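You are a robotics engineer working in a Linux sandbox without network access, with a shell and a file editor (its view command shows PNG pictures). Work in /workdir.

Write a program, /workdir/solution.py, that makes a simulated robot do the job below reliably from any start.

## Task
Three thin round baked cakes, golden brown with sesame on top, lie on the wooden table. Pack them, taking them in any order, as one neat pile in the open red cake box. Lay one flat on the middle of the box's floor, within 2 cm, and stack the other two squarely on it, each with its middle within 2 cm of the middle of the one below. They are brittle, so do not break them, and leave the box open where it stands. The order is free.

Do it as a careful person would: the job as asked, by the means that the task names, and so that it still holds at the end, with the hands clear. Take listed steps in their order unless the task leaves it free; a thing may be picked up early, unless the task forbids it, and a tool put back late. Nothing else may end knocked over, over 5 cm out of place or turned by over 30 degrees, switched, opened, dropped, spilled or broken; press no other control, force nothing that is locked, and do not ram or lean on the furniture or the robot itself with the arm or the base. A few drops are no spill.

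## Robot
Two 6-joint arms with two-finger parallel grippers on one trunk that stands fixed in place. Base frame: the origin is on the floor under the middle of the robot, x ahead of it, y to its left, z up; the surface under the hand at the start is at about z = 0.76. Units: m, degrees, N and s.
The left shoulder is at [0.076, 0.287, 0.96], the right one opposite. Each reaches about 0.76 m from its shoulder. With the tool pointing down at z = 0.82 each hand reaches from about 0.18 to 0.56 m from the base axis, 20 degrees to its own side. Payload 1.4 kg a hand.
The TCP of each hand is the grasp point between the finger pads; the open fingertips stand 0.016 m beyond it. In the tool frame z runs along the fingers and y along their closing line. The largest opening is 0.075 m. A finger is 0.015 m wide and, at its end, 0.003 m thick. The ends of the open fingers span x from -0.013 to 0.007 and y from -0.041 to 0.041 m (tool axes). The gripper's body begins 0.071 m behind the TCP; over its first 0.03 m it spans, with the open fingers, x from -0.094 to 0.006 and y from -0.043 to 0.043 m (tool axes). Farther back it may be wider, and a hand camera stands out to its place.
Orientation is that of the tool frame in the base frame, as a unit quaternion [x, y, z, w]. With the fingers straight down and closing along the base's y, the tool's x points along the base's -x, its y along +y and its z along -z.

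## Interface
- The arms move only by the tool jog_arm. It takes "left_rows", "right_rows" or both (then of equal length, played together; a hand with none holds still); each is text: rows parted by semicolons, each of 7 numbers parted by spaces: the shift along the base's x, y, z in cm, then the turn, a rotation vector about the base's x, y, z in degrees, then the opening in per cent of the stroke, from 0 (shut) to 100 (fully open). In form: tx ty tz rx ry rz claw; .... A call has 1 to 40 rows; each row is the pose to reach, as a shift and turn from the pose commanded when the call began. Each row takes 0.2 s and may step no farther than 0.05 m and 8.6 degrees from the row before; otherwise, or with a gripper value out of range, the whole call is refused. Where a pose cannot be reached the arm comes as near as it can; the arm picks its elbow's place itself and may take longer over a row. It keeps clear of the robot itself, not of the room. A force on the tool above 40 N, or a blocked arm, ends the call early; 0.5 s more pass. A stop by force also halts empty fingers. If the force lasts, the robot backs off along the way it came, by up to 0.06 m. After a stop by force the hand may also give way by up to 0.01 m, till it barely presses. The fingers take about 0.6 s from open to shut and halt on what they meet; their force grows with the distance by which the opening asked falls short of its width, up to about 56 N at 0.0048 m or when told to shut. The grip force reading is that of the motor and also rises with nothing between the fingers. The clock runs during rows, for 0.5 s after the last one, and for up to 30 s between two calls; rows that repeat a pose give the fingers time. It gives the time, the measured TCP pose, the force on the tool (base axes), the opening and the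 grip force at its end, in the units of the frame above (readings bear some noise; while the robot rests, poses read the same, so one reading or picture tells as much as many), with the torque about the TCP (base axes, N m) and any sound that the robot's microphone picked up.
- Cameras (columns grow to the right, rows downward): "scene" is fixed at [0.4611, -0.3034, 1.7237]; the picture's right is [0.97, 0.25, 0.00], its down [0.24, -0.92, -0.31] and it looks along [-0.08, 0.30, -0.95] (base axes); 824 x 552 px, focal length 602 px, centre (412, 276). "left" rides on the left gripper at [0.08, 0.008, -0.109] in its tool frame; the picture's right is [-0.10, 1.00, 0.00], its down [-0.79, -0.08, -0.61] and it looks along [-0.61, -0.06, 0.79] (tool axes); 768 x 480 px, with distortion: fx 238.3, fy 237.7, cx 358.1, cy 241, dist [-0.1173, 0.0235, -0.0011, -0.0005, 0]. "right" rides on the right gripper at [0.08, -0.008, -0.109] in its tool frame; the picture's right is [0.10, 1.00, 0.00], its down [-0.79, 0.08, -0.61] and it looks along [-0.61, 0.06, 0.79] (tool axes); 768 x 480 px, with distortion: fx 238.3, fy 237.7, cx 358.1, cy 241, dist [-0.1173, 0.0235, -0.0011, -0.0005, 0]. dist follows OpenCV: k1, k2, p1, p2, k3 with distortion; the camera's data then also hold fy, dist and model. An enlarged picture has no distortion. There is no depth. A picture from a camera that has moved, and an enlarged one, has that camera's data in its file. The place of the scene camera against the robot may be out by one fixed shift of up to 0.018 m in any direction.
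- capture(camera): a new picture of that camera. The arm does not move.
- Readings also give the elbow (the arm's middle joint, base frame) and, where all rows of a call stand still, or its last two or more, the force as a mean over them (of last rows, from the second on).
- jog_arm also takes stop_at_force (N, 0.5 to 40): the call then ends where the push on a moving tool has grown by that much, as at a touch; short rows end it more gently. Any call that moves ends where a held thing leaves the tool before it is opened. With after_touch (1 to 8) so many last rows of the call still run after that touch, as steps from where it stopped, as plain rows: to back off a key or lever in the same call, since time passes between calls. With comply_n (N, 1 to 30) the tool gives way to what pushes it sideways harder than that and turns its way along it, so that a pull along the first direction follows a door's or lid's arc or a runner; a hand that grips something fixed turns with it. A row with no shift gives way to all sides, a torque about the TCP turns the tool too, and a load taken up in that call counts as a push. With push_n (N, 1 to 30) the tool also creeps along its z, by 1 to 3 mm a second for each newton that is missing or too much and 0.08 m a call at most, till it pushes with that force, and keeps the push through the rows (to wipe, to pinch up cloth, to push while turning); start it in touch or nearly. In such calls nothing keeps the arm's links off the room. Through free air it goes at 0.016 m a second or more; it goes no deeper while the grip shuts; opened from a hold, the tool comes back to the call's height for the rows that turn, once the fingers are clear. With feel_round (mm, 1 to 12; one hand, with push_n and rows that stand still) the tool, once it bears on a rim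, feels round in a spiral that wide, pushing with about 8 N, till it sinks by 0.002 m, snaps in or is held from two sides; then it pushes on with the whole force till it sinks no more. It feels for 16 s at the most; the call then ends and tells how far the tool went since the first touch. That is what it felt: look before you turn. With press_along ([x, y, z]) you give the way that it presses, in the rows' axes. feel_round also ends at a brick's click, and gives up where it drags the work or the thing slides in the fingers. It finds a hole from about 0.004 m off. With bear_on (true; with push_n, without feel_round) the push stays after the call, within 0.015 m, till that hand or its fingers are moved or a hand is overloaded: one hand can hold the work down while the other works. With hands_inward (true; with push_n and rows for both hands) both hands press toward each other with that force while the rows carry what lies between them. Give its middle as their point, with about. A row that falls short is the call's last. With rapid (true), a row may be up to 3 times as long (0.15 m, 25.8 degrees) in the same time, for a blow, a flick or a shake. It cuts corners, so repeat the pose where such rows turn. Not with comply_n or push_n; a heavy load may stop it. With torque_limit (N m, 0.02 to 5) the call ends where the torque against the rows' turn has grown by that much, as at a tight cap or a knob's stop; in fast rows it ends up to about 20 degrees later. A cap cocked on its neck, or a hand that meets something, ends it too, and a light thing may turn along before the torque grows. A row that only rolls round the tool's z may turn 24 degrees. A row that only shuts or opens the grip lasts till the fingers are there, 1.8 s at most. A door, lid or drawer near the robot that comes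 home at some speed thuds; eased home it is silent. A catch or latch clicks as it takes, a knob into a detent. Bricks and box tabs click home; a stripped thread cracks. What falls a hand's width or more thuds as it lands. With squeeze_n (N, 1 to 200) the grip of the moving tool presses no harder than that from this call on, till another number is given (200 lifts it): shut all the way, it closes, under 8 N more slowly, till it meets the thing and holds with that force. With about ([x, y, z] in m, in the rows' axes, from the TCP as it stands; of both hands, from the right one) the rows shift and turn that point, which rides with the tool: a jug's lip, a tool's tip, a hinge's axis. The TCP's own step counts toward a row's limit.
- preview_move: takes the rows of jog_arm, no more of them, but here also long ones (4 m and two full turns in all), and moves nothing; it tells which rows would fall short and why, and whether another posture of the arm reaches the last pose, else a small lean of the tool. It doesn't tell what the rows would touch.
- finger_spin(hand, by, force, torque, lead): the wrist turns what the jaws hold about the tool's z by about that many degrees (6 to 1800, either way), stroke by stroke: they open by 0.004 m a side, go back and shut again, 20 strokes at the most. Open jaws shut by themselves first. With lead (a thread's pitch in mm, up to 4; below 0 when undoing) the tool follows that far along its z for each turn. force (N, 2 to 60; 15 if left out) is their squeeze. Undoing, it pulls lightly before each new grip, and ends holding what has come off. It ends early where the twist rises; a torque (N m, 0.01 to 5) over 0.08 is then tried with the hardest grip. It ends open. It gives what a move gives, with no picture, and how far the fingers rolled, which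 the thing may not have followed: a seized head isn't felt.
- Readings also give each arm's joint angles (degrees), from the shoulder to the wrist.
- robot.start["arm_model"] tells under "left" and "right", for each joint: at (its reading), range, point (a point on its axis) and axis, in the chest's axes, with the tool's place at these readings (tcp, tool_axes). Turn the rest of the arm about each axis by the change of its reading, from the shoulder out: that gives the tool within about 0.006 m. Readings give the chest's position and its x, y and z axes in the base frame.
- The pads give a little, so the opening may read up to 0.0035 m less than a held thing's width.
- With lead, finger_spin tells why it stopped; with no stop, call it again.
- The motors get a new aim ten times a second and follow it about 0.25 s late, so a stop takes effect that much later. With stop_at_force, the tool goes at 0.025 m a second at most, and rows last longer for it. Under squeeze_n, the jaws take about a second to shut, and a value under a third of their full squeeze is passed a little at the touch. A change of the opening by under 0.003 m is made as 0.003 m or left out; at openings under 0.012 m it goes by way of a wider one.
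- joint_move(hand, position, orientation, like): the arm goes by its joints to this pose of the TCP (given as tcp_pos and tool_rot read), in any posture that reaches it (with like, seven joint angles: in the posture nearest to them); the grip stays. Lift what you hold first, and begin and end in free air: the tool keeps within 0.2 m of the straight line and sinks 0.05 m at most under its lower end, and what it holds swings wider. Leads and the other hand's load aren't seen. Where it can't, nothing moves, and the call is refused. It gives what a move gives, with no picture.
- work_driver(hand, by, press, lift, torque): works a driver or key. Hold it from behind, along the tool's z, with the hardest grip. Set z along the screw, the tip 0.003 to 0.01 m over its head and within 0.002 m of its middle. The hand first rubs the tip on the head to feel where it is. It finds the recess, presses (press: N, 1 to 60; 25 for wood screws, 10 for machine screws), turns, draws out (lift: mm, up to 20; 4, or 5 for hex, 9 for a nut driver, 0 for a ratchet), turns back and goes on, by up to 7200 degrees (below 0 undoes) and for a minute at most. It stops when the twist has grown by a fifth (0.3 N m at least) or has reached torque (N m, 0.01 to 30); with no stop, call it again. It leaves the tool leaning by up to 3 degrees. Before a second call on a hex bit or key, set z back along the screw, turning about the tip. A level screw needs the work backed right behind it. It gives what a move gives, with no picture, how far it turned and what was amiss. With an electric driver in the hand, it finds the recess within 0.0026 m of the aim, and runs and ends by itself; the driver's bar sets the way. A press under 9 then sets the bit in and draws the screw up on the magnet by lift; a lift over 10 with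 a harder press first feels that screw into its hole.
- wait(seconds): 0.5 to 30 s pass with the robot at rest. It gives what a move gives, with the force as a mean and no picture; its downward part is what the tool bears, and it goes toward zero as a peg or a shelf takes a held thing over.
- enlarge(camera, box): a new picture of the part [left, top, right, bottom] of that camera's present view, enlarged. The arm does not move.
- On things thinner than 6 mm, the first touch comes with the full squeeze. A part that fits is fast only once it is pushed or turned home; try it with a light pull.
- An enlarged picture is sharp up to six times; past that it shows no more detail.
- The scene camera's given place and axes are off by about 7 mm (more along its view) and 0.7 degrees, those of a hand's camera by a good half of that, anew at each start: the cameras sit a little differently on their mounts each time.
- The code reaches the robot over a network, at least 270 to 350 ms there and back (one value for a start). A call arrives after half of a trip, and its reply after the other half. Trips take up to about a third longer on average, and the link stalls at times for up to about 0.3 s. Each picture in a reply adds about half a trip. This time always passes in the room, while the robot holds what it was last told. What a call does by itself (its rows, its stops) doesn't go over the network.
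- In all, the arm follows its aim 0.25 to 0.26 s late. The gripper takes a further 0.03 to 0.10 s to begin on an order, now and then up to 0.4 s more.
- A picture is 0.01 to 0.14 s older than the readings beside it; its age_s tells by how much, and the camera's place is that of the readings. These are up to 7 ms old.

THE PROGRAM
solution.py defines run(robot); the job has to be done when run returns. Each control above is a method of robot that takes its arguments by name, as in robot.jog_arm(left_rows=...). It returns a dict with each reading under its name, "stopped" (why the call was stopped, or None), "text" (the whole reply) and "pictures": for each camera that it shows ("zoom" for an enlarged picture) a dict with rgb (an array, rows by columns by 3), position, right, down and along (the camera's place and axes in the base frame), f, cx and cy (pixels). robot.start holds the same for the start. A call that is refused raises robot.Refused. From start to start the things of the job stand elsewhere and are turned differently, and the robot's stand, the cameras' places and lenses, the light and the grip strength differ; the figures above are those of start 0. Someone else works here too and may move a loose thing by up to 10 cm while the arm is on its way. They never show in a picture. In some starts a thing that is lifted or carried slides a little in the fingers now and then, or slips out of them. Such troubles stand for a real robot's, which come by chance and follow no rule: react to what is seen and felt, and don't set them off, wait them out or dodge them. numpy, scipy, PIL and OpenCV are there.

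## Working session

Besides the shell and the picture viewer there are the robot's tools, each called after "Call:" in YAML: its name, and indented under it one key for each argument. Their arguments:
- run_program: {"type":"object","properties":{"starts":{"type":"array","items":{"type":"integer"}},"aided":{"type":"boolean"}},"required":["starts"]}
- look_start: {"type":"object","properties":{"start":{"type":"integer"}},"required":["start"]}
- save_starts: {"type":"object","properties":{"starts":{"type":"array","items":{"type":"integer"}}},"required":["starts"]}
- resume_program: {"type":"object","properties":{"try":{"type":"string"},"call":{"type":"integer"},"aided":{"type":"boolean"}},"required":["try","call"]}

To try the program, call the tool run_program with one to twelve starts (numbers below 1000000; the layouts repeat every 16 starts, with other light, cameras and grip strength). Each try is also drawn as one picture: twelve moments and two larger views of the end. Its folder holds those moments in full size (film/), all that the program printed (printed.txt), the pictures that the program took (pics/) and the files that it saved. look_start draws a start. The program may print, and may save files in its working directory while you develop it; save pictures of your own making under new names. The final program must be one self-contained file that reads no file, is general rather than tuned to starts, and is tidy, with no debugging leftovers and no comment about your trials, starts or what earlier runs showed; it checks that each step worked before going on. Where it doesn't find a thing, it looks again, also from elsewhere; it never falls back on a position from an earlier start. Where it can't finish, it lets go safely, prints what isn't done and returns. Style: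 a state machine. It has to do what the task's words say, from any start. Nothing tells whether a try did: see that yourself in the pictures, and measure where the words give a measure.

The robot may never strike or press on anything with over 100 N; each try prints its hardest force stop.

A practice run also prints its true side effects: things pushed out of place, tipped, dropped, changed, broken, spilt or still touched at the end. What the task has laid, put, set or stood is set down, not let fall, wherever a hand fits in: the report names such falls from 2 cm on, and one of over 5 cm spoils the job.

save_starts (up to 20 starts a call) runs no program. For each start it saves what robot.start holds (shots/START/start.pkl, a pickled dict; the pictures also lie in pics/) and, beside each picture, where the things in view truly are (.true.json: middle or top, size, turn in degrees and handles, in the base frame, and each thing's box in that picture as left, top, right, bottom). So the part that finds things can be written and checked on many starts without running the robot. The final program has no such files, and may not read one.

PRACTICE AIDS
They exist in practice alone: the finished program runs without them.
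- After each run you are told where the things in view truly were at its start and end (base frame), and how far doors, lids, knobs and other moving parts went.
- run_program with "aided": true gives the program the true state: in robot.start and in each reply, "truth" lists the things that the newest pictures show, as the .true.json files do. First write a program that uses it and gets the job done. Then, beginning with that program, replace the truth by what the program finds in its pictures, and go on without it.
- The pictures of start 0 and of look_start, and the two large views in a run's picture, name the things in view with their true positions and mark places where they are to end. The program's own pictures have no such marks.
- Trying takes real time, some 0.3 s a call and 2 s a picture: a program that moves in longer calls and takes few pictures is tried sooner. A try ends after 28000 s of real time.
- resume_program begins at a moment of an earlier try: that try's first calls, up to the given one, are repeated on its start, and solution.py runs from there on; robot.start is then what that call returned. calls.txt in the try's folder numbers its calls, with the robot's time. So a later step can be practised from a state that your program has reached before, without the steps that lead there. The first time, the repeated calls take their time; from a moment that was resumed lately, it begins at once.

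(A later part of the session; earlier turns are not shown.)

View /tmp/m.png

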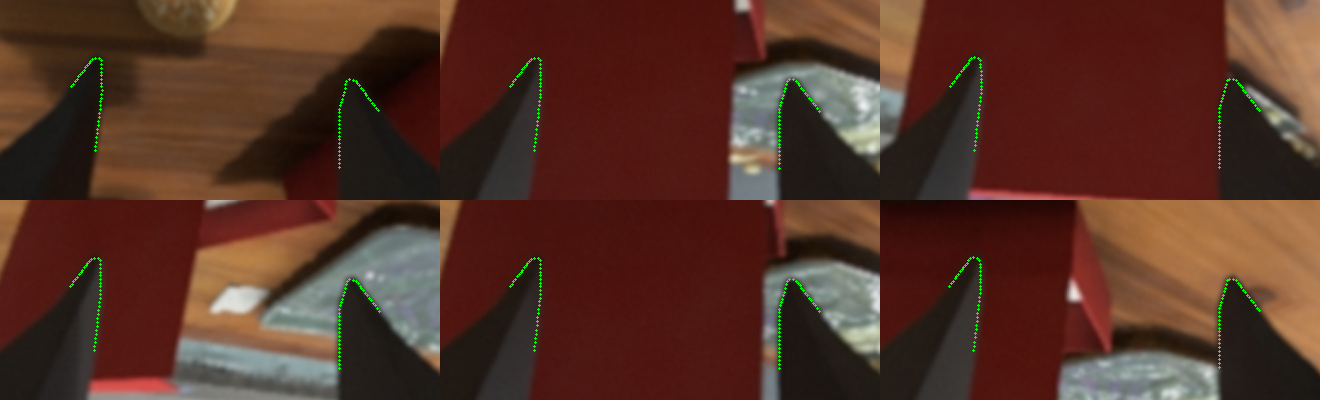

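```bash
cd /workdir/dev; cat build.sh; wc -l p*.py; cat p1_vision.py
```

```text
cd /workdir/dev
if [ "$1" = final ]; then cat p1_vision.py p2_motion.py p3_plan.py p4_job.py > ../solution.py
else cat p1_vision.py p2_motion.py p3_plan.py p4_job.py p9_log.py $1 > ../solution.py; fi
python3 -m py_compile ../solution.py && python3 -m pyflakes ../solution.py 2>/dev/null | head
  444 p1_vision.py
  184 p2_motion.py
  117 p3_plan.py
  411 p4_job.py
   78 p9_log.py
 1234 total
import collections
import copy
import functools
import itertools

import cv2
import numpy as np
from scipy import ndimage
from scipy.spatial.transform import Rotation

TABLE_Z = 0.76

# The cake: radius against height, from its foot to its crown.
CAKE_R, CAKE_H = 0.035, 0.016
CAKE_PROFILE = np.array([(0.0315, 0.0003), (0.0344, 0.002), (0.0355, 0.005), (0.0349, 0.008), (0.0330, 0.0104),
                         (0.0285, 0.0129), (0.0190, 0.0155), (0.0100, 0.0165)])

# The box, in its own frame: the origin under its middle, the hinge along the +y wall.
BOX_A, BOX_B, BOX_H, CARD = 0.095, 0.085, 0.05, 0.001
LID_LENGTH, LID_ANGLE, FLAP_LENGTH, FLAP_INSET = 0.171, 98.5, 0.02, 0.01

# The outline of an open finger's end as the hand's camera sees it, in the tool frame.
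FINGER_END = np.array([(0.006, 0.0430, -0.002), (0.006, 0.0400, 0.014), (0.006, 0.0375, 0.014),
                       (-0.005, 0.0375, 0.0125), (-0.017, 0.0375, -0.002)])


# ---------------------------------------------------------------- geometry

def rot(vector):
    return Rotation.from_rotvec(vector).as_matrix()


def rot_z(degrees):
    return rot([0, 0, np.radians(degrees)])


def turn_between(a, b):
    """The rotation vector that turns orientation a into b."""
    return Rotation.from_matrix(b @ a.T).as_rotvec()


def norm(v):
    return np.linalg.norm(v, axis=-1)


def apart(a, b):
    """How far two points lie from each other, seen from above."""
    return norm((a - b)[:2])


def level_spread(aside, height):
    """How far a thing that lies level may be from where it is expected."""
    return np.array([aside, aside, height, 0.005, 0.005, 0.005])


class Pose:
    def __init__(self, pos, mat=np.eye(3)):
        self.pos, self.mat = np.array(pos, float), np.array(mat, float)

    def apply(self, points):
        return np.asarray(points) @ self.mat.T + self.pos

    def local(self, points):
        return (np.asarray(points) - self.pos) @ self.mat

    def __matmul__(self, other):
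        return Pose(self.apply(other.pos), self.mat @ other.mat)

    def inverse(self):
        return Pose(-self.pos @ self.mat, self.mat.T)

    def nudged(self, step):
        return Pose(self.pos + step[:3], rot(step[3:]) @ self.mat)

    def shifted(self, shift):
        return Pose(self.pos + shift, self.mat)

    @property
    def heading(self):
        return np.degrees(np.arctan2(self.mat[1, 0], self.mat[0, 0]))

    @property
    def lean(self):
        return np.degrees(np.arccos(np.clip(self.mat[2, 2], -1, 1)))


def on_table(pose):
    """This pose, set level on the table."""
    return Pose([*pose.pos[:2], TABLE_Z], rot_z(pose.heading))


def rectangle(a, b, z):
    return np.array([[-a, -b, z], [a, -b, z], [a, b, z], [-a, b, z]])


def box_faces():
    foot, rim = rectangle(BOX_A, BOX_B, 0), rectangle(BOX_A, BOX_B, BOX_H)
    walls = [np.array([foot[i - 1], foot[i], rim[i], rim[i - 1]]) for i in range(4)]
    c, s = np.cos(np.radians(LID_ANGLE)), np.sin(np.radians(LID_ANGLE))
    hinge = np.array([0, BOX_B, BOX_H])
    top = hinge + LID_LENGTH * np.array([0, -c, s])
    tip = top + FLAP_LENGTH * np.array([0, -s, -c])
    wide, narrow = np.array([BOX_A, 0, 0]), np.array([BOX_A - FLAP_INSET, 0, 0])
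    lid = np.array([hinge - wide, hinge + wide, top + wide, top - wide])
    flap = np.array([top - narrow, top + narrow, tip + narrow, tip - narrow])
    return walls, [lid, flap]


WALLS, LID = box_faces()
MOUTH = rectangle(BOX_A - CARD, BOX_B - CARD, BOX_H)
FLOOR = rectangle(BOX_A - CARD, BOX_B - CARD, CARD)
CAKE_MESH = np.array([(r * np.cos(a), r * np.sin(a), z) for r, z in CAKE_PROFILE
                      for a in np.linspace(0, 2 * np.pi, 72, endpoint=False)])


# ---------------------------------------------------------------- pictures

def camera_pose(picture):
    axes = np.array([picture["right"], picture["down"], picture["along"]]).T
    return Pose(picture["position"], Rotation.from_matrix(axes).as_matrix())


class View:
    """A picture without distortion, with its camera."""

    def __init__(self, picture):
        self.pose = camera_pose(picture)
        self.f = picture["f"]
        self.centre = np.array([picture["cx"], picture["cy"]]) - 0.5
        rgb = picture["rgb"]
        if picture.get("dist") is not None:
            lens = np.array([[self.f, 0, self.centre[0]], [0, picture["fy"], self.centre[1]], [0, 0, 1]])
            self.centre = self.centre + (40, 20)
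            flat = np.array([[self.f, 0, self.centre[0]], [0, self.f, self.centre[1]], [0, 0, 1]])
            maps = cv2.initUndistortRectifyMap(lens, np.array(picture["dist"], float), None, flat,
                                               (rgb.shape[1] + 80, rgb.shape[0] + 40), cv2.CV_32FC1)
            rgb = cv2.remap(rgb, *maps, cv2.INTER_LINEAR)
        self.rgb = rgb.astype(np.float32)
        self.size = np.array(rgb.shape[1::-1])
        r, g, b = np.moveaxis(cv2.GaussianBlur(self.rgb, (0, 0), 0.8), -1, 0)
        self.red = np.clip((r - g - 1.2 * np.abs(g - b)) / (r + 10) / 0.6, 0, 1)
        self.gold = np.clip((g - 0.55 * b) / (r + 4), 0.35, 0.7)
        self.warm = (r - b) / (r + 10)
        self.light = np.maximum(r, g)
        self.hidden = (self.rgb.max(axis=2) == 0).astype(np.uint8) * (picture.get("dist") is not None)

    def without(self, faces):
        """This view, less what these faces hide."""
        view = copy.copy(self)
        view.hidden = self.hidden | cv2.dilate(self.fill(faces, 1), np.ones((5, 5), np.uint8))
        return view

    def project(self, points):
        q = self.pose.local(points)
        return self.centre + self.f * q[..., :2] / np.maximum(q[..., 2:], 1e-3)

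    def shows(self, points, border=4):
        px = self.project(points)
        inside = np.all((px > border) & (px < self.size - border), axis=-1)
        return inside & (self.pose.local(points)[..., 2] > 0.02) & (sample(self.hidden, px) == 0)

    def ray(self, px):
        ray = self.pose.mat @ np.append((np.asarray(px) - self.centre) / self.f, 1)
        return ray / norm(ray)

    def on_level(self, px, z):
        ray = self.ray(px)
        return self.pose.pos + ray * (z - self.pose.pos[2]) / ray[2]

    def fill(self, faces, scale):
        """A mask of these convex faces or bodies, at this scale of the picture."""
        mask = np.zeros((self.size[::-1] * scale).astype(int), np.uint8)
        for face in faces:
            depth = self.pose.local(face)[:, 2] - 0.012
            kept = []
            for i in range(len(face)):
                if depth[i - 1] * depth[i] < 0:
                    kept.append(face[i] + (face[i - 1] - face[i]) * depth[i] / (depth[i] - depth[i - 1]))
                if depth[i] >= 0:
                    kept.append(face[i])
            if len(kept) > 2:
                px = (self.project(np.array(kept)) + 0.5) * scale - 0.5
                cv2.fillConvexPoly(mask, cv2.convexHull(np.round(px * 16).astype(np.int32)), 1, shift=4)
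        return mask


def sample(image, px):
    px = np.asarray(px, np.float32)
    flat = px.reshape(-1, px.shape[-2], 2)
    values = cv2.remap(image, flat[..., 0], flat[..., 1], cv2.INTER_LINEAR)
    return values.reshape(px.shape[:-1] + image.shape[2:])


def find_steps(image, px, normal, reach, width):
    """Along each outward normal: how far off the image's strongest fall or change of colour lies, and its size."""
    offsets = np.arange(-reach - width, reach + width + 0.01, 0.5)
    k = int(round(2 * width))
    lines = px[:, None] + offsets[:, None] * normal[:, None]
    along = width * normal[:, None, ::-1] * (1, -1)
    profile = np.mean([sample(image, lines + aside * along) for aside in (-1, -0.5, 0, 0.5, 1)], axis=0)
    fall = ndimage.correlate1d(profile, np.r_[np.ones(k), 0, -np.ones(k)] / k, axis=1)[:, k:-k]
    fall = norm(fall) if image.ndim == 3 else fall
    offsets = offsets[k:-k]
    best = np.argmax(fall * (1 - 0.3 * (offsets / reach) ** 2), axis=1).clip(1, len(offsets) - 2)
    a, b, c = (fall[np.arange(len(px)), best + d] for d in (-1, 0, 1))
    return offsets[best] + 0.5 * np.clip(0.5 * (c - a) / np.maximum(2 * b - a - c, 1e-6), -1, 1), b


def fit_outline(view, pose, prior, spread, outline, image, least, reaches, grain=1.0, pivot=None):
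    """Move a model until its outline lies on the edges of the image. Gives the pose and the share that fits.

    The spread tells how far the model may be shifted from the prior, and turned about the pivot.
    """
    lever = np.eye(6)
    if pivot is not None:
        lever[:3, 3:] = np.cross(np.eye(3), prior.pos - pivot)
    stiffness, share = lever.T @ np.diag(spread ** -2.0) @ lever, 0.0
    for reach in reaches:
        points, normal = outline(view, pose)
        if len(points) < 20:
            return pose, 0.0
        px = view.project(pose.apply(points))
        shift, height = find_steps(image, px, normal, np.ceil(reach * grain), max(2, np.ceil(0.5 * grain)))
        weight = np.clip(height / least - 0.5, 0, 1)
        slope = np.stack([((view.project(pose.nudged(d * 1e-5).apply(points)) - px) * normal).sum(1) / 1e-5
                          for d in np.eye(6)], 1)
        away = np.r_[pose.pos - prior.pos, turn_between(prior.mat, pose.mat)]
        scale, step = grain * max(0.6, reach / 4), np.zeros(6)
        for _ in range(5):
            w = weight / (1 + ((shift - slope @ step) / scale) ** 2) / (3 * scale) ** 2
            step = np.linalg.solve(slope.T @ (slope * w[:, None]) + stiffness, slope.T @ (w * shift) - stiffness @ away)
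        pose = pose.nudged(step)
        share = np.mean((weight > 0.3) & (np.abs(shift - slope @ step) < 1.3 * grain))
    return pose, share


# ---------------------------------------------------------------- the fingers

def finger_outline(view, pose):
    """Points on the outline of both fingers' ends, with the normals that lead into the fingers."""
    points, normal = [], []
    for sign in (-1, 1):
        line = FINGER_END * (1, sign, 1)
        for p, q in zip(line, line[1:]):
            count = max(2, int(norm(q - p) / 0.0012))
            points.append(p + ((np.arange(count) + 0.5) / count)[:, None] * (q - p))
            along = np.diff(view.project(pose.apply([p, q])), axis=0)[0]
            normal.append(np.tile(sign * along[::-1] * (1, -1) / norm(along), (count, 1)))
    return np.vstack(points), np.vstack(normal)


def hand_bodies(tool, width):
    """The corners of both fingers and of the gripper's body."""
    corners = np.array([(x, width / 2 + y, z) for z, back, thick in [(0.016, -0.008, 0.004), (-0.07, -0.085, 0.028)]
                        for x in (back, 0.007) for y in (0, thick)])
    body = np.array(list(itertools.product((-0.094, 0.006), (-0.05, 0.05), (-0.068, -0.13))))
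    return [tool.apply(part) for part in (corners, corners * (1, -1, 1), body)]


def fit_fingers(view, tool):
    """The open hand as its own camera sees it, and the share of its outline that fits."""
    image = view.light / (view.light + 70)
    points, normal = finger_outline(view, tool)
    shifts = np.mgrid[-24:25, -24:25].reshape(2, -1).T[:, None]
    px = view.project(tool.apply(points)) + shifts
    fall = sample(image, px - 2 * normal) - sample(image, px + 2 * normal)
    shift = shifts[np.argmax(np.minimum(fall, 0.12).mean(1)), 0]
    depth = view.pose.local(tool.apply(points.mean(0)))[2]
    start = tool.shifted(view.pose.mat[:, :2] @ shift * depth / view.f)
    spread = np.array([0.02, 0.02, 0.02, 1e-4, 1e-4, 1e-4])
    return fit_outline(view, start, tool, spread, finger_outline, image, 0.06, (4, 3, 2, 2))


# ---------------------------------------------------------------- the box

def draw_box(view, pose, scale):
    """Masks of the box's red card and of its white floor."""
    def fill(faces):
        return view.fill([pose.apply(face) for face in faces], scale)
    lid = fill(LID)
    floor = fill([MOUTH]) & fill([FLOOR]) & ~lid & (pose.local(view.pose.pos)[2] > BOX_H)
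    return (fill(WALLS + [MOUTH]) | lid) & ~floor, floor


def box_outline(view, pose):
    """Model points where red meets something else, with the normals that lead out of the red."""
    points, ahead = [], []
    for face in WALLS + LID + [MOUTH, FLOOR]:
        for p, q in zip(face, np.roll(face, 1, 0)):
            share = (np.arange(0.002, norm(q - p), 0.004) / norm(q - p))[:, None]
            points.append(p + share * (q - p))
            ahead.append(p + (share + 0.001) * (q - p))
    points = np.vstack(points)
    px = view.project(pose.apply(points))
    along = view.project(pose.apply(np.vstack(ahead))) - px
    normal = along[:, ::-1] * (1, -1) / (norm(along)[:, None] + 1e-12)
    red = draw_box(view, pose, 2)[0].astype(np.float32)
    fall = sample(red, 2 * (px - 0.9 * normal) + 0.5) - sample(red, 2 * (px + 0.9 * normal) + 0.5)
    keep = (np.abs(fall) > 0.8) & view.shows(pose.apply(points))
    return points[keep], (normal * np.sign(fall)[:, None])[keep]


def match_box(view, pose, reach):
    """Slide the drawn box over the picture, by up to so many pixels: the best likeness, and that shift."""
    mask = cv2.GaussianBlur(draw_box(view, pose, 0.5)[0].astype(np.float32), (0, 0), 1)
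    x, y, w, h = cv2.boundingRect(cv2.dilate((mask > 0.1).astype(np.uint8), np.ones((9, 9), np.uint8)))
    if w * h < 100:
        return 0.0, np.zeros(2)
    red = cv2.resize(np.clip(view.red * 2 - 0.6, 0, 1), mask.shape[::-1], interpolation=cv2.INTER_AREA)
    red = np.pad(cv2.GaussianBlur(red, (0, 0), 1), reach // 2)[y:y + h + reach, x:x + w + reach]
    mask = mask[y:y + h, x:x + w]
    common = cv2.matchTemplate(red, mask, cv2.TM_CCORR)
    total = cv2.matchTemplate(red ** 2, np.ones_like(mask), cv2.TM_CCORR) + np.sum(mask ** 2)
    _, likeness, _, at = cv2.minMaxLoc(2 * common / total)
    return likeness, 2.0 * (np.array(at) - reach // 2)


def fit_box(view, start, prior, spread, reaches=(10, 7, 5, 3, 3, 2, 2), pivot=None):
    return fit_outline(view, start, prior, spread, box_outline, view.red, 0.2, reaches, pivot=pivot)


def screens(box, eye, point):
    """The faces of the box that stand between the eye and the point."""
    faces = [box.apply(face) for face in WALLS + LID]
    normals = [np.cross(face[1] - face[0], face[3] - face[0]) for face in faces]
    return [face for face, n in zip(faces, normals) if ((eye - face[0]) @ n) * ((point - face[0]) @ n) < 0]


def find_box(view, spread):
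    """The box anywhere in a picture from above, or None."""
    rows, columns = np.nonzero(view.red > 0.7)
    spots = np.array([view.on_level(px, TABLE_Z + BOX_H) for px in zip(columns[::5], rows[::5])]).reshape(-1, 3)
    spots = spots[(spots[:, 0] > 0.25) & (norm(spots[:, :2]) < 1.0)]
    if len(spots) < 40:
        return None
    middle, tries = np.append(np.median(spots[:, :2], axis=0), TABLE_Z), []
    for heading in range(0, 360, 6):
        pose = Pose(middle, rot_z(heading))
        for reach in (200, 30):
            likeness, shift = match_box(view, pose, reach)
            pose = Pose(view.on_level(view.project(pose.pos) + shift, TABLE_Z), pose.mat)
        tries.append((likeness, heading, pose))
    fits = [fit_box(view, pose, pose, spread) for _, _, pose in sorted(tries, reverse=True)[:3]]
    pose, share = max(fits, key=lambda fit: fit[1])
    return pose if share > 0.55 else None


def refind_box(view, expected, spread):
    """The box as a hand's camera sees it near where it is expected, and the share of its outline that fits."""
    eye, reaches = view.pose.pos, (16, 10, 7, 5, 3, 3, 2, 2)
    best = fit_box(view, expected, expected, spread, reaches, eye)
    for scale in (1.0, 0.88, 1.13):
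        if best[1] > 0.8:
            break
        pose = Pose(eye + scale * (expected.pos - eye), expected.mat)
        _, shift = match_box(view, pose, 60)
        px = np.clip(view.project(pose.apply([0, 0, BOX_H])), 0, view.size)
        turn = rot(np.cross(view.ray(px), view.ray(px + shift)))
        pose = Pose(eye + turn @ (pose.pos - eye), turn @ pose.mat)
        best = max(best, fit_box(view, pose, expected, spread, (24,) + reaches, eye), key=lambda fit: fit[1])
    return best


# ---------------------------------------------------------------- the cakes

def cake_outline(view, pose):
    px = view.project(pose.apply(CAKE_MESH))
    hull = cv2.convexHull(px.astype(np.float32), returnPoints=False)[:, 0]
    hull = np.append(hull, hull[0])
    way = np.r_[0, np.cumsum(norm(np.diff(px[hull], axis=0)))]
    at = np.linspace(0, way[-1], 120, endpoint=False)
    points = np.stack([np.interp(at, way, CAKE_MESH[hull, i]) for i in range(3)], 1)
    ring = view.project(pose.apply(points))
    along = np.roll(ring, -1, 0) - np.roll(ring, 1, 0)
    normal = along[:, ::-1] * (1, -1) / (norm(along)[:, None] + 1e-12)
    normal *= np.sign(np.sum(normal * (ring - ring.mean(0))))
    keep = view.shows(pose.apply(points))
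    return points[keep], normal[keep]


def circle(radius, z, count=36):
    angle = np.linspace(0, 2 * np.pi, count, endpoint=False)
    return np.stack([radius * np.cos(angle), radius * np.sin(angle), np.full(count, z)], 1)


def fit_cake(view, pose, spread):
    """Fit a cake near this pose to the edges in the picture. Gives its pose and the share of its outline that fits."""
    grain = max(0.7, 0.001 * view.f / max(view.pose.local(pose.pos)[2], 0.05))
    r, g, b = np.moveaxis(cv2.GaussianBlur(view.rgb, (0, 0), max(0.7, grain / 3)), -1, 0)
    image = np.dstack([np.log(g + 12) / 0.5, (g - 0.55 * b) / (r + 4) / 0.07, (g - b) / (g + 6) / 0.3])
    points, normal = cake_outline(view, pose)
    if len(points) < 40:
        return pose, 0.0
    offsets = np.mgrid[-2.4:2.41:0.2, -2.4:2.41:0.2, -2.4:2.41:0.4].reshape(3, -1).T
    offsets = offsets[norm(offsets) < 2.5]
    px = view.project(pose.apply(points) + (offsets * spread[:3])[:, None])
    across = max(1.0, grain) * normal
    step = norm(sample(image, px - across) - sample(image, px + across))
    offset = offsets[np.argmax(np.minimum(step, 1).mean(1) - 0.015 * norm(offsets) ** 2)]
    start = pose.shifted(offset * spread[:3])
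    return fit_outline(view, start, pose, spread, cake_outline, image, 0.4, (4, 3, 2, 2), grain)


def sesame(view, pose):
    """How speckled the top of a cake at this pose is, and how warm the colour of its rim."""
    grid = np.mgrid[-0.02:0.0201:0.001, -0.02:0.0201:0.001].transpose(1, 2, 0)
    top = np.dstack([grid, np.full(grid.shape[:2], CAKE_H)])
    blue = np.log(sample(view.rgb, view.project(pose.apply(top)))[..., 2] + 15)
    speckle = cv2.GaussianBlur(blue, (0, 0), 0.7) - cv2.GaussianBlur(blue, (0, 0), 3)
    rim = circle(0.029, 0.012)
    return np.mean(np.abs(speckle[norm(grid) < 0.02])), np.percentile(sample(view.warm, view.project(pose.apply(rim))), 30)


def find_cakes(view, z, middle, half, spread):
    """The cakes that lie at about this level within a window of the table, each with the share that fits."""
    step = 0.002
    grid = np.mgrid[-half[0]:half[0]:step, -half[1]:half[1]:step].transpose(1, 2, 0) + middle[:2]
    points = np.dstack([grid, np.full(grid.shape[:2], z + 0.008)])
    px = view.project(points)
    gold = np.where(view.shows(points), sample(view.gold, px), 0.4).astype(np.float32)
    gold = np.where(sample(view.warm, px) > 0.2, gold, np.minimum(gold, 0.42))
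    radius = norm(np.mgrid[-25:26, -25:26].transpose(1, 2, 0)) * step
    inner, outer = (radius > 0.02) & (radius < 0.033), (radius > 0.037) & (radius < 0.048)
    score = cv2.filter2D(gold, -1, (inner / inner.sum() - outer / outer.sum()).astype(np.float32))
    peaks = np.argwhere((score == ndimage.maximum_filter(score, 15)) & (score > 0.015))
    found = []
    for i, j in sorted(peaks.tolist(), key=lambda p: -score[p[0], p[1]])[:12]:
        pose, share = fit_cake(view, Pose([*grid[i, j], z]), spread)
        speckle, warm = sesame(view, pose)
        if share > 0.55 and speckle > 0.04 and warm > 0.3 and all(norm(pose.pos - p.pos) > 0.02 for p, _ in found):
            found.append((pose, share))
    return found


def find_top(view, axis, floor, levels):
    """The level and the foot of the topmost cake of a pile near this axis; both None if no cake shows."""
    best, spread = (0.0, None, None), level_spread(0.008, 0.002)
    for level in range(levels):
        spot = np.append(axis[:2], floor + level * CAKE_H)
        for cake, share in [fit_cake(view, Pose(spot), spread)] + find_cakes(view, spot[2], spot, (0.06, 0.06), spread):
            score = share + 0.1 * level     # the lower cakes of a pile show much of their outline, too
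            if share > 0.62 and apart(cake.pos, axis) < 0.05 and score > best[0]:
                best = score, level, np.append(cake.pos[:2], spot[2])
    return best[1:]
```

```bash
cd /workdir/dev; cat p2_motion.py p3_plan.py
```

```text
# ---------------------------------------------------------------- the hand and its room

CAMERA = np.array([0.087, 0.0, -0.118, 0.015])  # a sphere round the hand's camera, in the tool frame


def hand_pose(pos, heading, tilt):
    """The fingers point down, tilted towards the heading; they close along a level line."""
    return Pose(pos, rot_z(heading) @ rot([0, -np.radians(tilt), 0]) @ np.diag([-1.0, 1.0, -1.0]))


def hand_spheres(side):
    """Spheres (x, y, z, radius) in the tool frame that cover the open hand and its camera."""
    spheres = []
    for z, back, y, radius in [(0.012, -0.004, 0.039, 0.004), (0.0, -0.012, 0.041, 0.005),
                               (-0.012, -0.024, 0.0425, 0.0065), (-0.025, -0.036, 0.0445, 0.008),
                               (-0.04, -0.046, 0.047, 0.01), (-0.055, -0.06, 0.05, 0.012),
                               (-0.07, -0.083, 0.051, 0.013)]:
        spheres += [(x, s * y, z, radius) for x in np.linspace(back, 0.007 - radius, 4) for s in (-1, 1)]
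    spheres += [(x, y, -0.085, 0.018) for x in np.linspace(-0.078, -0.012, 4) for y in np.linspace(-0.033, 0.033, 4)]
    spheres += [(-0.044, 0, -0.11, 0.034), (-0.075, 0, -0.105, 0.022), (-0.044, 0, -0.135, 0.034)]
    y = 0.008 if side == "left" else -0.008
    spheres += [(x, y, -0.12, 0.007) for x in np.arange(-0.01, 0.075, 0.01)] + [CAMERA + (0, y, 0, 0)]
    return np.array(spheres)


def box_gap(box, points, radii):
    faces = np.array(WALLS + LID)
    sides = faces[:, [1, 3]] - faces[:, :1]
    offset = box.local(points)[:, None] - faces.mean(1)
    share = np.clip(np.einsum("pfx,fsx->pfs", offset, sides) / norm(sides) ** 2, -0.5, 0.5)
    return (norm(offset - np.einsum("pfs,fsx->pfx", share, sides)).min(1) - radii).min()


def cake_gap(cake, points, radii):
    offset = points - cake
    aside, above = norm(offset[..., :2]) - CAKE_R, offset[..., 2] - CAKE_H
    return (np.hypot(np.maximum(aside, 0), np.maximum(above, 0)) - radii).min()


def between(a, b, share):
    return Pose(a.pos + share * (b.pos - a.pos), rot(share * turn_between(a.mat, b.mat)) @ a.mat)


def distance(a, b):
    """How far apart two poses are, a radian counting as 0.25 m."""
    return max(norm(b.pos - a.pos), 0.25 * norm(turn_between(a.mat, b.mat)))


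def steps(poses, stride):
    """Evenly spaced poses along a chain of poses, without the first."""
    out = []
    for a, b in zip(poses, poses[1:]):
        count = int(np.ceil(distance(a, b) / stride))
        out += [between(a, b, (k + 1) / count) for k in range(count)]
    return out or [poses[-1]]


class Arm:
    """One arm. Its readings and the world differ by an error that its camera measures."""

    def __init__(self, robot, side):
        self.robot, self.side = robot, side
        self.sign = 1 if side == "left" else -1
        self.spheres = hand_spheres(side)
        model = robot.start["arm_model"][side]
        chest = Pose(robot.start["chest position"], np.array(robot.start["chest axes"]).T)
        base, shoulder, _, elbow, pitch, swing, roll = np.array(model["point"])
        axis = np.array(model["axis"][6])
        wrist = roll + axis * np.dot(swing - roll, axis)
        self.base = chest.apply([base[0], base[1], shoulder[2]])
        self.links = norm((shoulder - base)[:2]), norm(elbow - shoulder), norm(pitch - elbow), norm(wrist - pitch)
        self.wrist = np.array(model["tool_axes"]) @ (wrist - model["tcp"])
        self.shift, self.twist = np.zeros(3), np.eye(3)
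        self.mount, self.gauged, self.error_at_box = None, False, None
        self.opening = 100
        self.take(robot.start)
        self.aim = self.read
        self.eye = self.read.inverse() @ camera_pose(robot.start["pictures"][side])

    def take(self, reply):
        self.reply = reply
        self.read = Pose(reply[self.side + "_tcp_pos"], Rotation.from_quat(reply[self.side + "_tool_rot"]).as_matrix())
        self.width, self.squeeze = reply[self.side + "_gripper_width"], reply[self.side + "_finger_force"]

    @property
    def pose(self):
        return Pose(self.read.pos + self.shift, self.twist @ self.read.mat)

    def as_read(self, pose):
        return Pose(pose.pos - self.shift, self.twist.T @ pose.mat)

    def glance(self, cake=None, margin=0.075):
        """A picture from this hand, placed in the world as well as is known; enlarged round a cake if one is given."""
        if cake is None:
            picture = self.robot.capture(camera=self.side)["pictures"][self.side]
        else:
            x, y, depth = (self.pose @ self.eye).local(cake + (0, 0, CAKE_H / 2))
            lens = self.robot.start["pictures"][self.side]
            size = np.array(lens["rgb"].shape[1::-1])
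            half = size * min(0.4, lens["f"] * margin / depth / size[0])
            middle = lens["f"] * np.array([x, y]) / depth * (1 + lens["dist"][0] * min(1, (x * x + y * y) / depth ** 2))
            middle = np.clip(middle + (lens["cx"], lens["cy"]), half, size - half)
            window = [int(v) for v in np.r_[middle - half, middle + half]]
            picture = self.robot.enlarge(camera=self.side, box=window)["pictures"]["zoom"]
        view = View(picture)
        self.read = view.pose @ self.eye.inverse()
        if self.mount is None and cake is None:
            seen, share = fit_fingers(view, self.read)
            self.mount = self.read.local(seen.pos) if share > 0.8 else None
        view.pose = self.pose @ (self.eye if self.mount is None else self.eye.shifted(-self.mount))
        return view.without(hand_bodies(self.pose, self.width))

    def bearing(self, point):
        offset = point - self.shift - self.base
        return np.degrees(np.arctan2(offset[1], offset[0]))

    def posture(self, pose):
        """The reach to spare at this pose (below 0: out of reach), and the spheres of the hand and the forearm."""
        read = self.as_read(pose)
        offset, upper, fore, neck = self.links
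        wrist = read.apply(self.wrist)
        out = (wrist - self.base) * (1, 1, 0)
        out /= norm(out)
        across = np.cross((0, 0, 1), out)
        swing = read.mat[:, 2] @ across
        link = read.mat[:, 2] - swing * across
        link /= norm(link)
        front = np.cross(link, across)
        pitch, shoulder = wrist - neck * link, self.base + offset * out
        span = norm(pitch - shoulder)
        line = (pitch - shoulder) / span
        part = min(upper, (upper ** 2 - fore ** 2 + span ** 2) / (2 * span))
        elbow = shoulder + part * line + np.sqrt(max(upper ** 2 - part ** 2, 0)) * np.cross(line, across)
        bend = np.arccos(np.clip((pitch - elbow) @ link / norm(pitch - elbow), -1, 1))
        roll = np.arccos(np.clip(-read.mat[:, 0] @ front, -1, 1))
        camera = read.apply(self.spheres[-1, :3])
        joints = 0.1 * min(np.radians(100) - bend, np.radians(112) - roll, 0.95 - abs(swing))
        trunk = max(camera[0] - 0.18, camera[2] - 0.92, abs(camera[1]) - 0.46)
        spare = min(upper + fore - span, span - 0.12, joints, trunk, norm(camera - self.base) - 0.12, read.pos[0] - 0.2)
        links = np.array([wrist, wrist + 0.04 * front, pitch] + [pitch + k * (elbow - pitch) for k in (0.2, 0.4, 0.6)])
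        points = np.vstack([pose.apply(self.spheres[:, :3]), links + self.shift])
        return spare, points, np.r_[self.spheres[:, 3], 0.04, 0.045, 0.05, 0.04, 0.04, 0.04]

    def jog(self, aims, rest=0, **options):
        """Play these poses, given as read. True if the arm followed them."""
        aims = list(aims) + [aims[-1]] * rest
        for first in range(0, len(aims), 40):
            batch = aims[first:first + 40]
            rows = [np.r_[100 * (a.pos - self.aim.pos), np.degrees(turn_between(self.aim.mat, a.mat)), self.opening]
                    for a in batch]
            text = ";".join(" ".join(f"{v:.3f}" for v in row) for row in rows)
            self.take(self.robot.jog_arm(**{self.side + "_rows": text}, **options))
            self.aim = batch[-1]
            if self.reply["stopped"] or distance(self.aim, self.read) > 0.025:
                self.aim = self.read
                return False
        return True

    def move(self, *poses, stride=0.025, **options):
        return self.jog(steps([self.aim] + [self.as_read(p) for p in poses], stride), **options)

    def step(self, miss, stride):
        """Move the aim by this shift and turn, so that the joints' lag stays as it is."""
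        return self.jog(steps([self.aim, self.aim.nudged(miss)], stride), rest=2)

    def miss(self, goal):
        return np.r_[goal.pos - self.pose.pos, turn_between(self.pose.mat, goal.mat)]

    def ease(self, goal, stride=0.008, within=(0.002, 0.002, 0.0025), tries=4):
        """Go to a near pose, and make up for the joints' friction step by step. False if something is in the way."""
        for k in range(tries):
            miss = self.miss(goal)
            off = np.abs(miss) > np.r_[within, 0.02, 0.02, 0.02]
            if not off.any():
                break
            if not self.step(miss * off * 0.85 if k else miss, stride) or norm((self.aim.pos - self.read.pos)[:2]) > 0.012:
                return False
        return True

    def grip(self, opening, **options):
        self.opening = opening
        return self.jog([self.aim], rest=2, **options)


# ---------------------------------------------------------------- planning

UP = np.array([0.0, 0.0, 1.0])
FINGER_CORNER = np.array([0.007, 0.0, 0.016])   # the lowest point of a tilted finger, in the tool frame
TIP_GAP, GRIP_DEPTH = 0.002, 0.002              # that corner holds a cake this far above its foot and past its middle
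RUN_UP = 0.025                                  # the fingers come down this far behind their grip, then slide in
CARRY_Z = TABLE_Z + BOX_H + 0.03                # the level of a carried cake's foot
PICK_TILT = 48                                  # beyond this the hand's camera comes near the table
TILTS = (25, 30, 35, 40, 45, 50, 55, 58, 60)    # the more the hand tilts, the farther it reaches
HELD = circle(CAKE_R - 0.008, 0.008, 12)

Grip = collections.namedtuple("Grip", "cost spot heading tilt")


def ahead(heading):
    return rot_z(heading)[:, 0]


def headroom(grip):
    """How far the hand must stay above its grip to keep its camera off the table."""
    camera = hand_pose(grip.spot + TIP_GAP * UP, grip.heading, grip.tilt).apply(CAMERA[:3] - FINGER_CORNER)
    return max(0.0, TABLE_Z + CAMERA[3] + 0.002 - camera[2])


def grip_pose(grip, back=0.0, up=0.0):
    """The hand that holds a cake at the grip's spot, drawn back and raised by so much."""
    mat = hand_pose(grip.spot, grip.heading, grip.tilt).mat
    corner = grip.spot + (TIP_GAP + max(up, headroom(grip))) * UP + (GRIP_DEPTH - back) * ahead(grip.heading)
    return Pose(corner - mat @ FINGER_CORNER, mat)


def raised(grip, back=0.0):
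    return grip_pose(grip, back, CARRY_Z - grip.spot[2])


def crowding(margin, least, plenty):
    """A cost that grows as a margin shrinks from plenty to the least that will do."""
    return np.inf if margin < least else (max(0.0, plenty - margin) / (plenty - least)) ** 2


def room(arm, poses, box, cakes=(), held=None):
    """The least reach to spare, and the least gap to the box and the cakes, over these poses."""
    spare = gap = np.inf
    for pose in poses:
        reach, points, radii = arm.posture(pose)
        if held is not None:
            points = np.vstack([points, pose.apply(held.apply(HELD))])
            radii = np.r_[radii, np.full(len(HELD), 0.008)]
        spare = min(spare, reach)
        gap = min([gap, box_gap(box, points, radii)] + [cake_gap(cake, points, radii) for cake in cakes])
    return spare, gap


def plan_place(arm, box, spot, tilt, cakes, slack):
    """The best way to set a cake down at the spot, or up to the slack nearer to the arm."""
    bearing, best = arm.bearing(spot), Grip(np.inf, spot, 0, tilt)
    for short in np.unique([0, slack / 2, slack]):
        for turn in range(-36, 37, 6):
            grip = Grip(0, spot - short * ahead(bearing), bearing + turn, tilt)
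            if arm.posture(grip_pose(grip))[0] < 0.003:
                continue
            spare, gap = room(arm, steps([raised(grip), grip_pose(grip)], 0.02) + [raised(grip)], box, cakes)
            cost = (crowding(spare, 0.003, 0.025) + 2 * crowding(gap, 0.003, 0.02) + (short / 0.015) ** 2
                    + (turn / 90) ** 2 + (max(0, tilt - 35) / 30) ** 2 + (headroom(grip) / 0.014) ** 2)
            best = min(best, grip._replace(cost=cost), key=lambda g: g.cost)
    return best


def plan_pick(arm, box, spot, tilt, cakes, tried):
    """The best way to take the cake at the spot: if that can be, a new one, and with the box in the camera's view."""
    bearing, best = arm.bearing(spot), Grip(np.inf, spot, 0, tilt)
    for turn in range(-72, 73, 6) if headroom(best) < 0.003 else []:
        grip = Grip(0, spot, bearing + turn, tilt)
        spare, gap = room(arm, [grip_pose(grip), grip_pose(grip, RUN_UP), raised(grip, RUN_UP), raised(grip)], box, cakes)
        sight = (box.pos - grip_pose(grip).apply(CAMERA[:3])) @ rot_z(grip.heading)
        aside = abs(np.degrees(np.arctan2(sight[1], sight[0])))
        repeats = sum(norm(spot - old.spot) < 0.02 and abs(grip.heading - old.heading) < 10 for old in tried)
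        cost = (crowding(spare, 0.003, 0.025) + 2 * crowding(gap, 0.003, 0.025) + (turn / 70) ** 2
                + min(0.5, (max(0, aside - 30) / 40) ** 2) + 0.2 * repeats ** 2)
        best = min(best, grip._replace(cost=cost), key=lambda g: g.cost)
    return best


def plan_route(arm, start, goal, box, held=None):
    """Poses that lead to the goal round the lid and the robot's trunk, by a stopover near each end. Or None."""
    def stopovers(end, up):
        bearing, rise = arm.bearing(end.pos), max(0.0, min(start.pos[2], goal.pos[2]) + up - end.pos[2])
        heading = np.degrees(np.arctan2(end.mat[0, 1], end.mat[1, 1]))
        facing = rot_z(bearing + heading) @ end.mat
        ways = [back * ahead(bearing) for back in (-0.08, 0.05, 0.1, 0.16, 0.22, 0.28)]
        if norm((end.pos - box.pos)[:2]) < BOX_A:
            ways += [back * box.mat[:, 0] * np.sign(box.mat[:, 0] @ ahead(bearing)) for back in (0.1, 0.16, 0.22)]
        return [end.shifted(rise * UP)] + [Pose(end.pos - way + rise * UP, mat) for way in ways for mat in (end.mat, facing)]

    routes = [[out, into, goal] for up in (0.0, 0.07, 0.2)
              for out, into in itertools.product(stopovers(start, up), stopovers(goal, up))]
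    fits = functools.lru_cache(None)(lambda pose: room(arm, [pose], box, held=held))
    spare_at_ends, gap_at_ends = np.minimum(fits(start), fits(goal))
    least_spare, least_gap = min(0.002, spare_at_ends - 0.004), min(0.008, gap_at_ends - 0.002)

    def penalty(spare, gap):
        return 0.1 * crowding(spare, least_spare, 0.005) + 0.4 * crowding(gap, least_gap, min(0.035, gap_at_ends))

    def floor(route):
        length = sum(distance(a, b) for a, b in zip([start] + route, route))
        return length, length + penalty(*np.min([fits(pose) for pose in route], axis=0))

    best, least = None, np.inf
    for (length, bound), route in sorted(zip(map(floor, routes), routes), key=lambda option: option[0][1]):
        if bound >= least - 0.02:
            break
        cost = length + penalty(*room(arm, steps([start] + route, 0.02), box, held=held))
        if cost < least:
            best, least = route, cost
    return best
```

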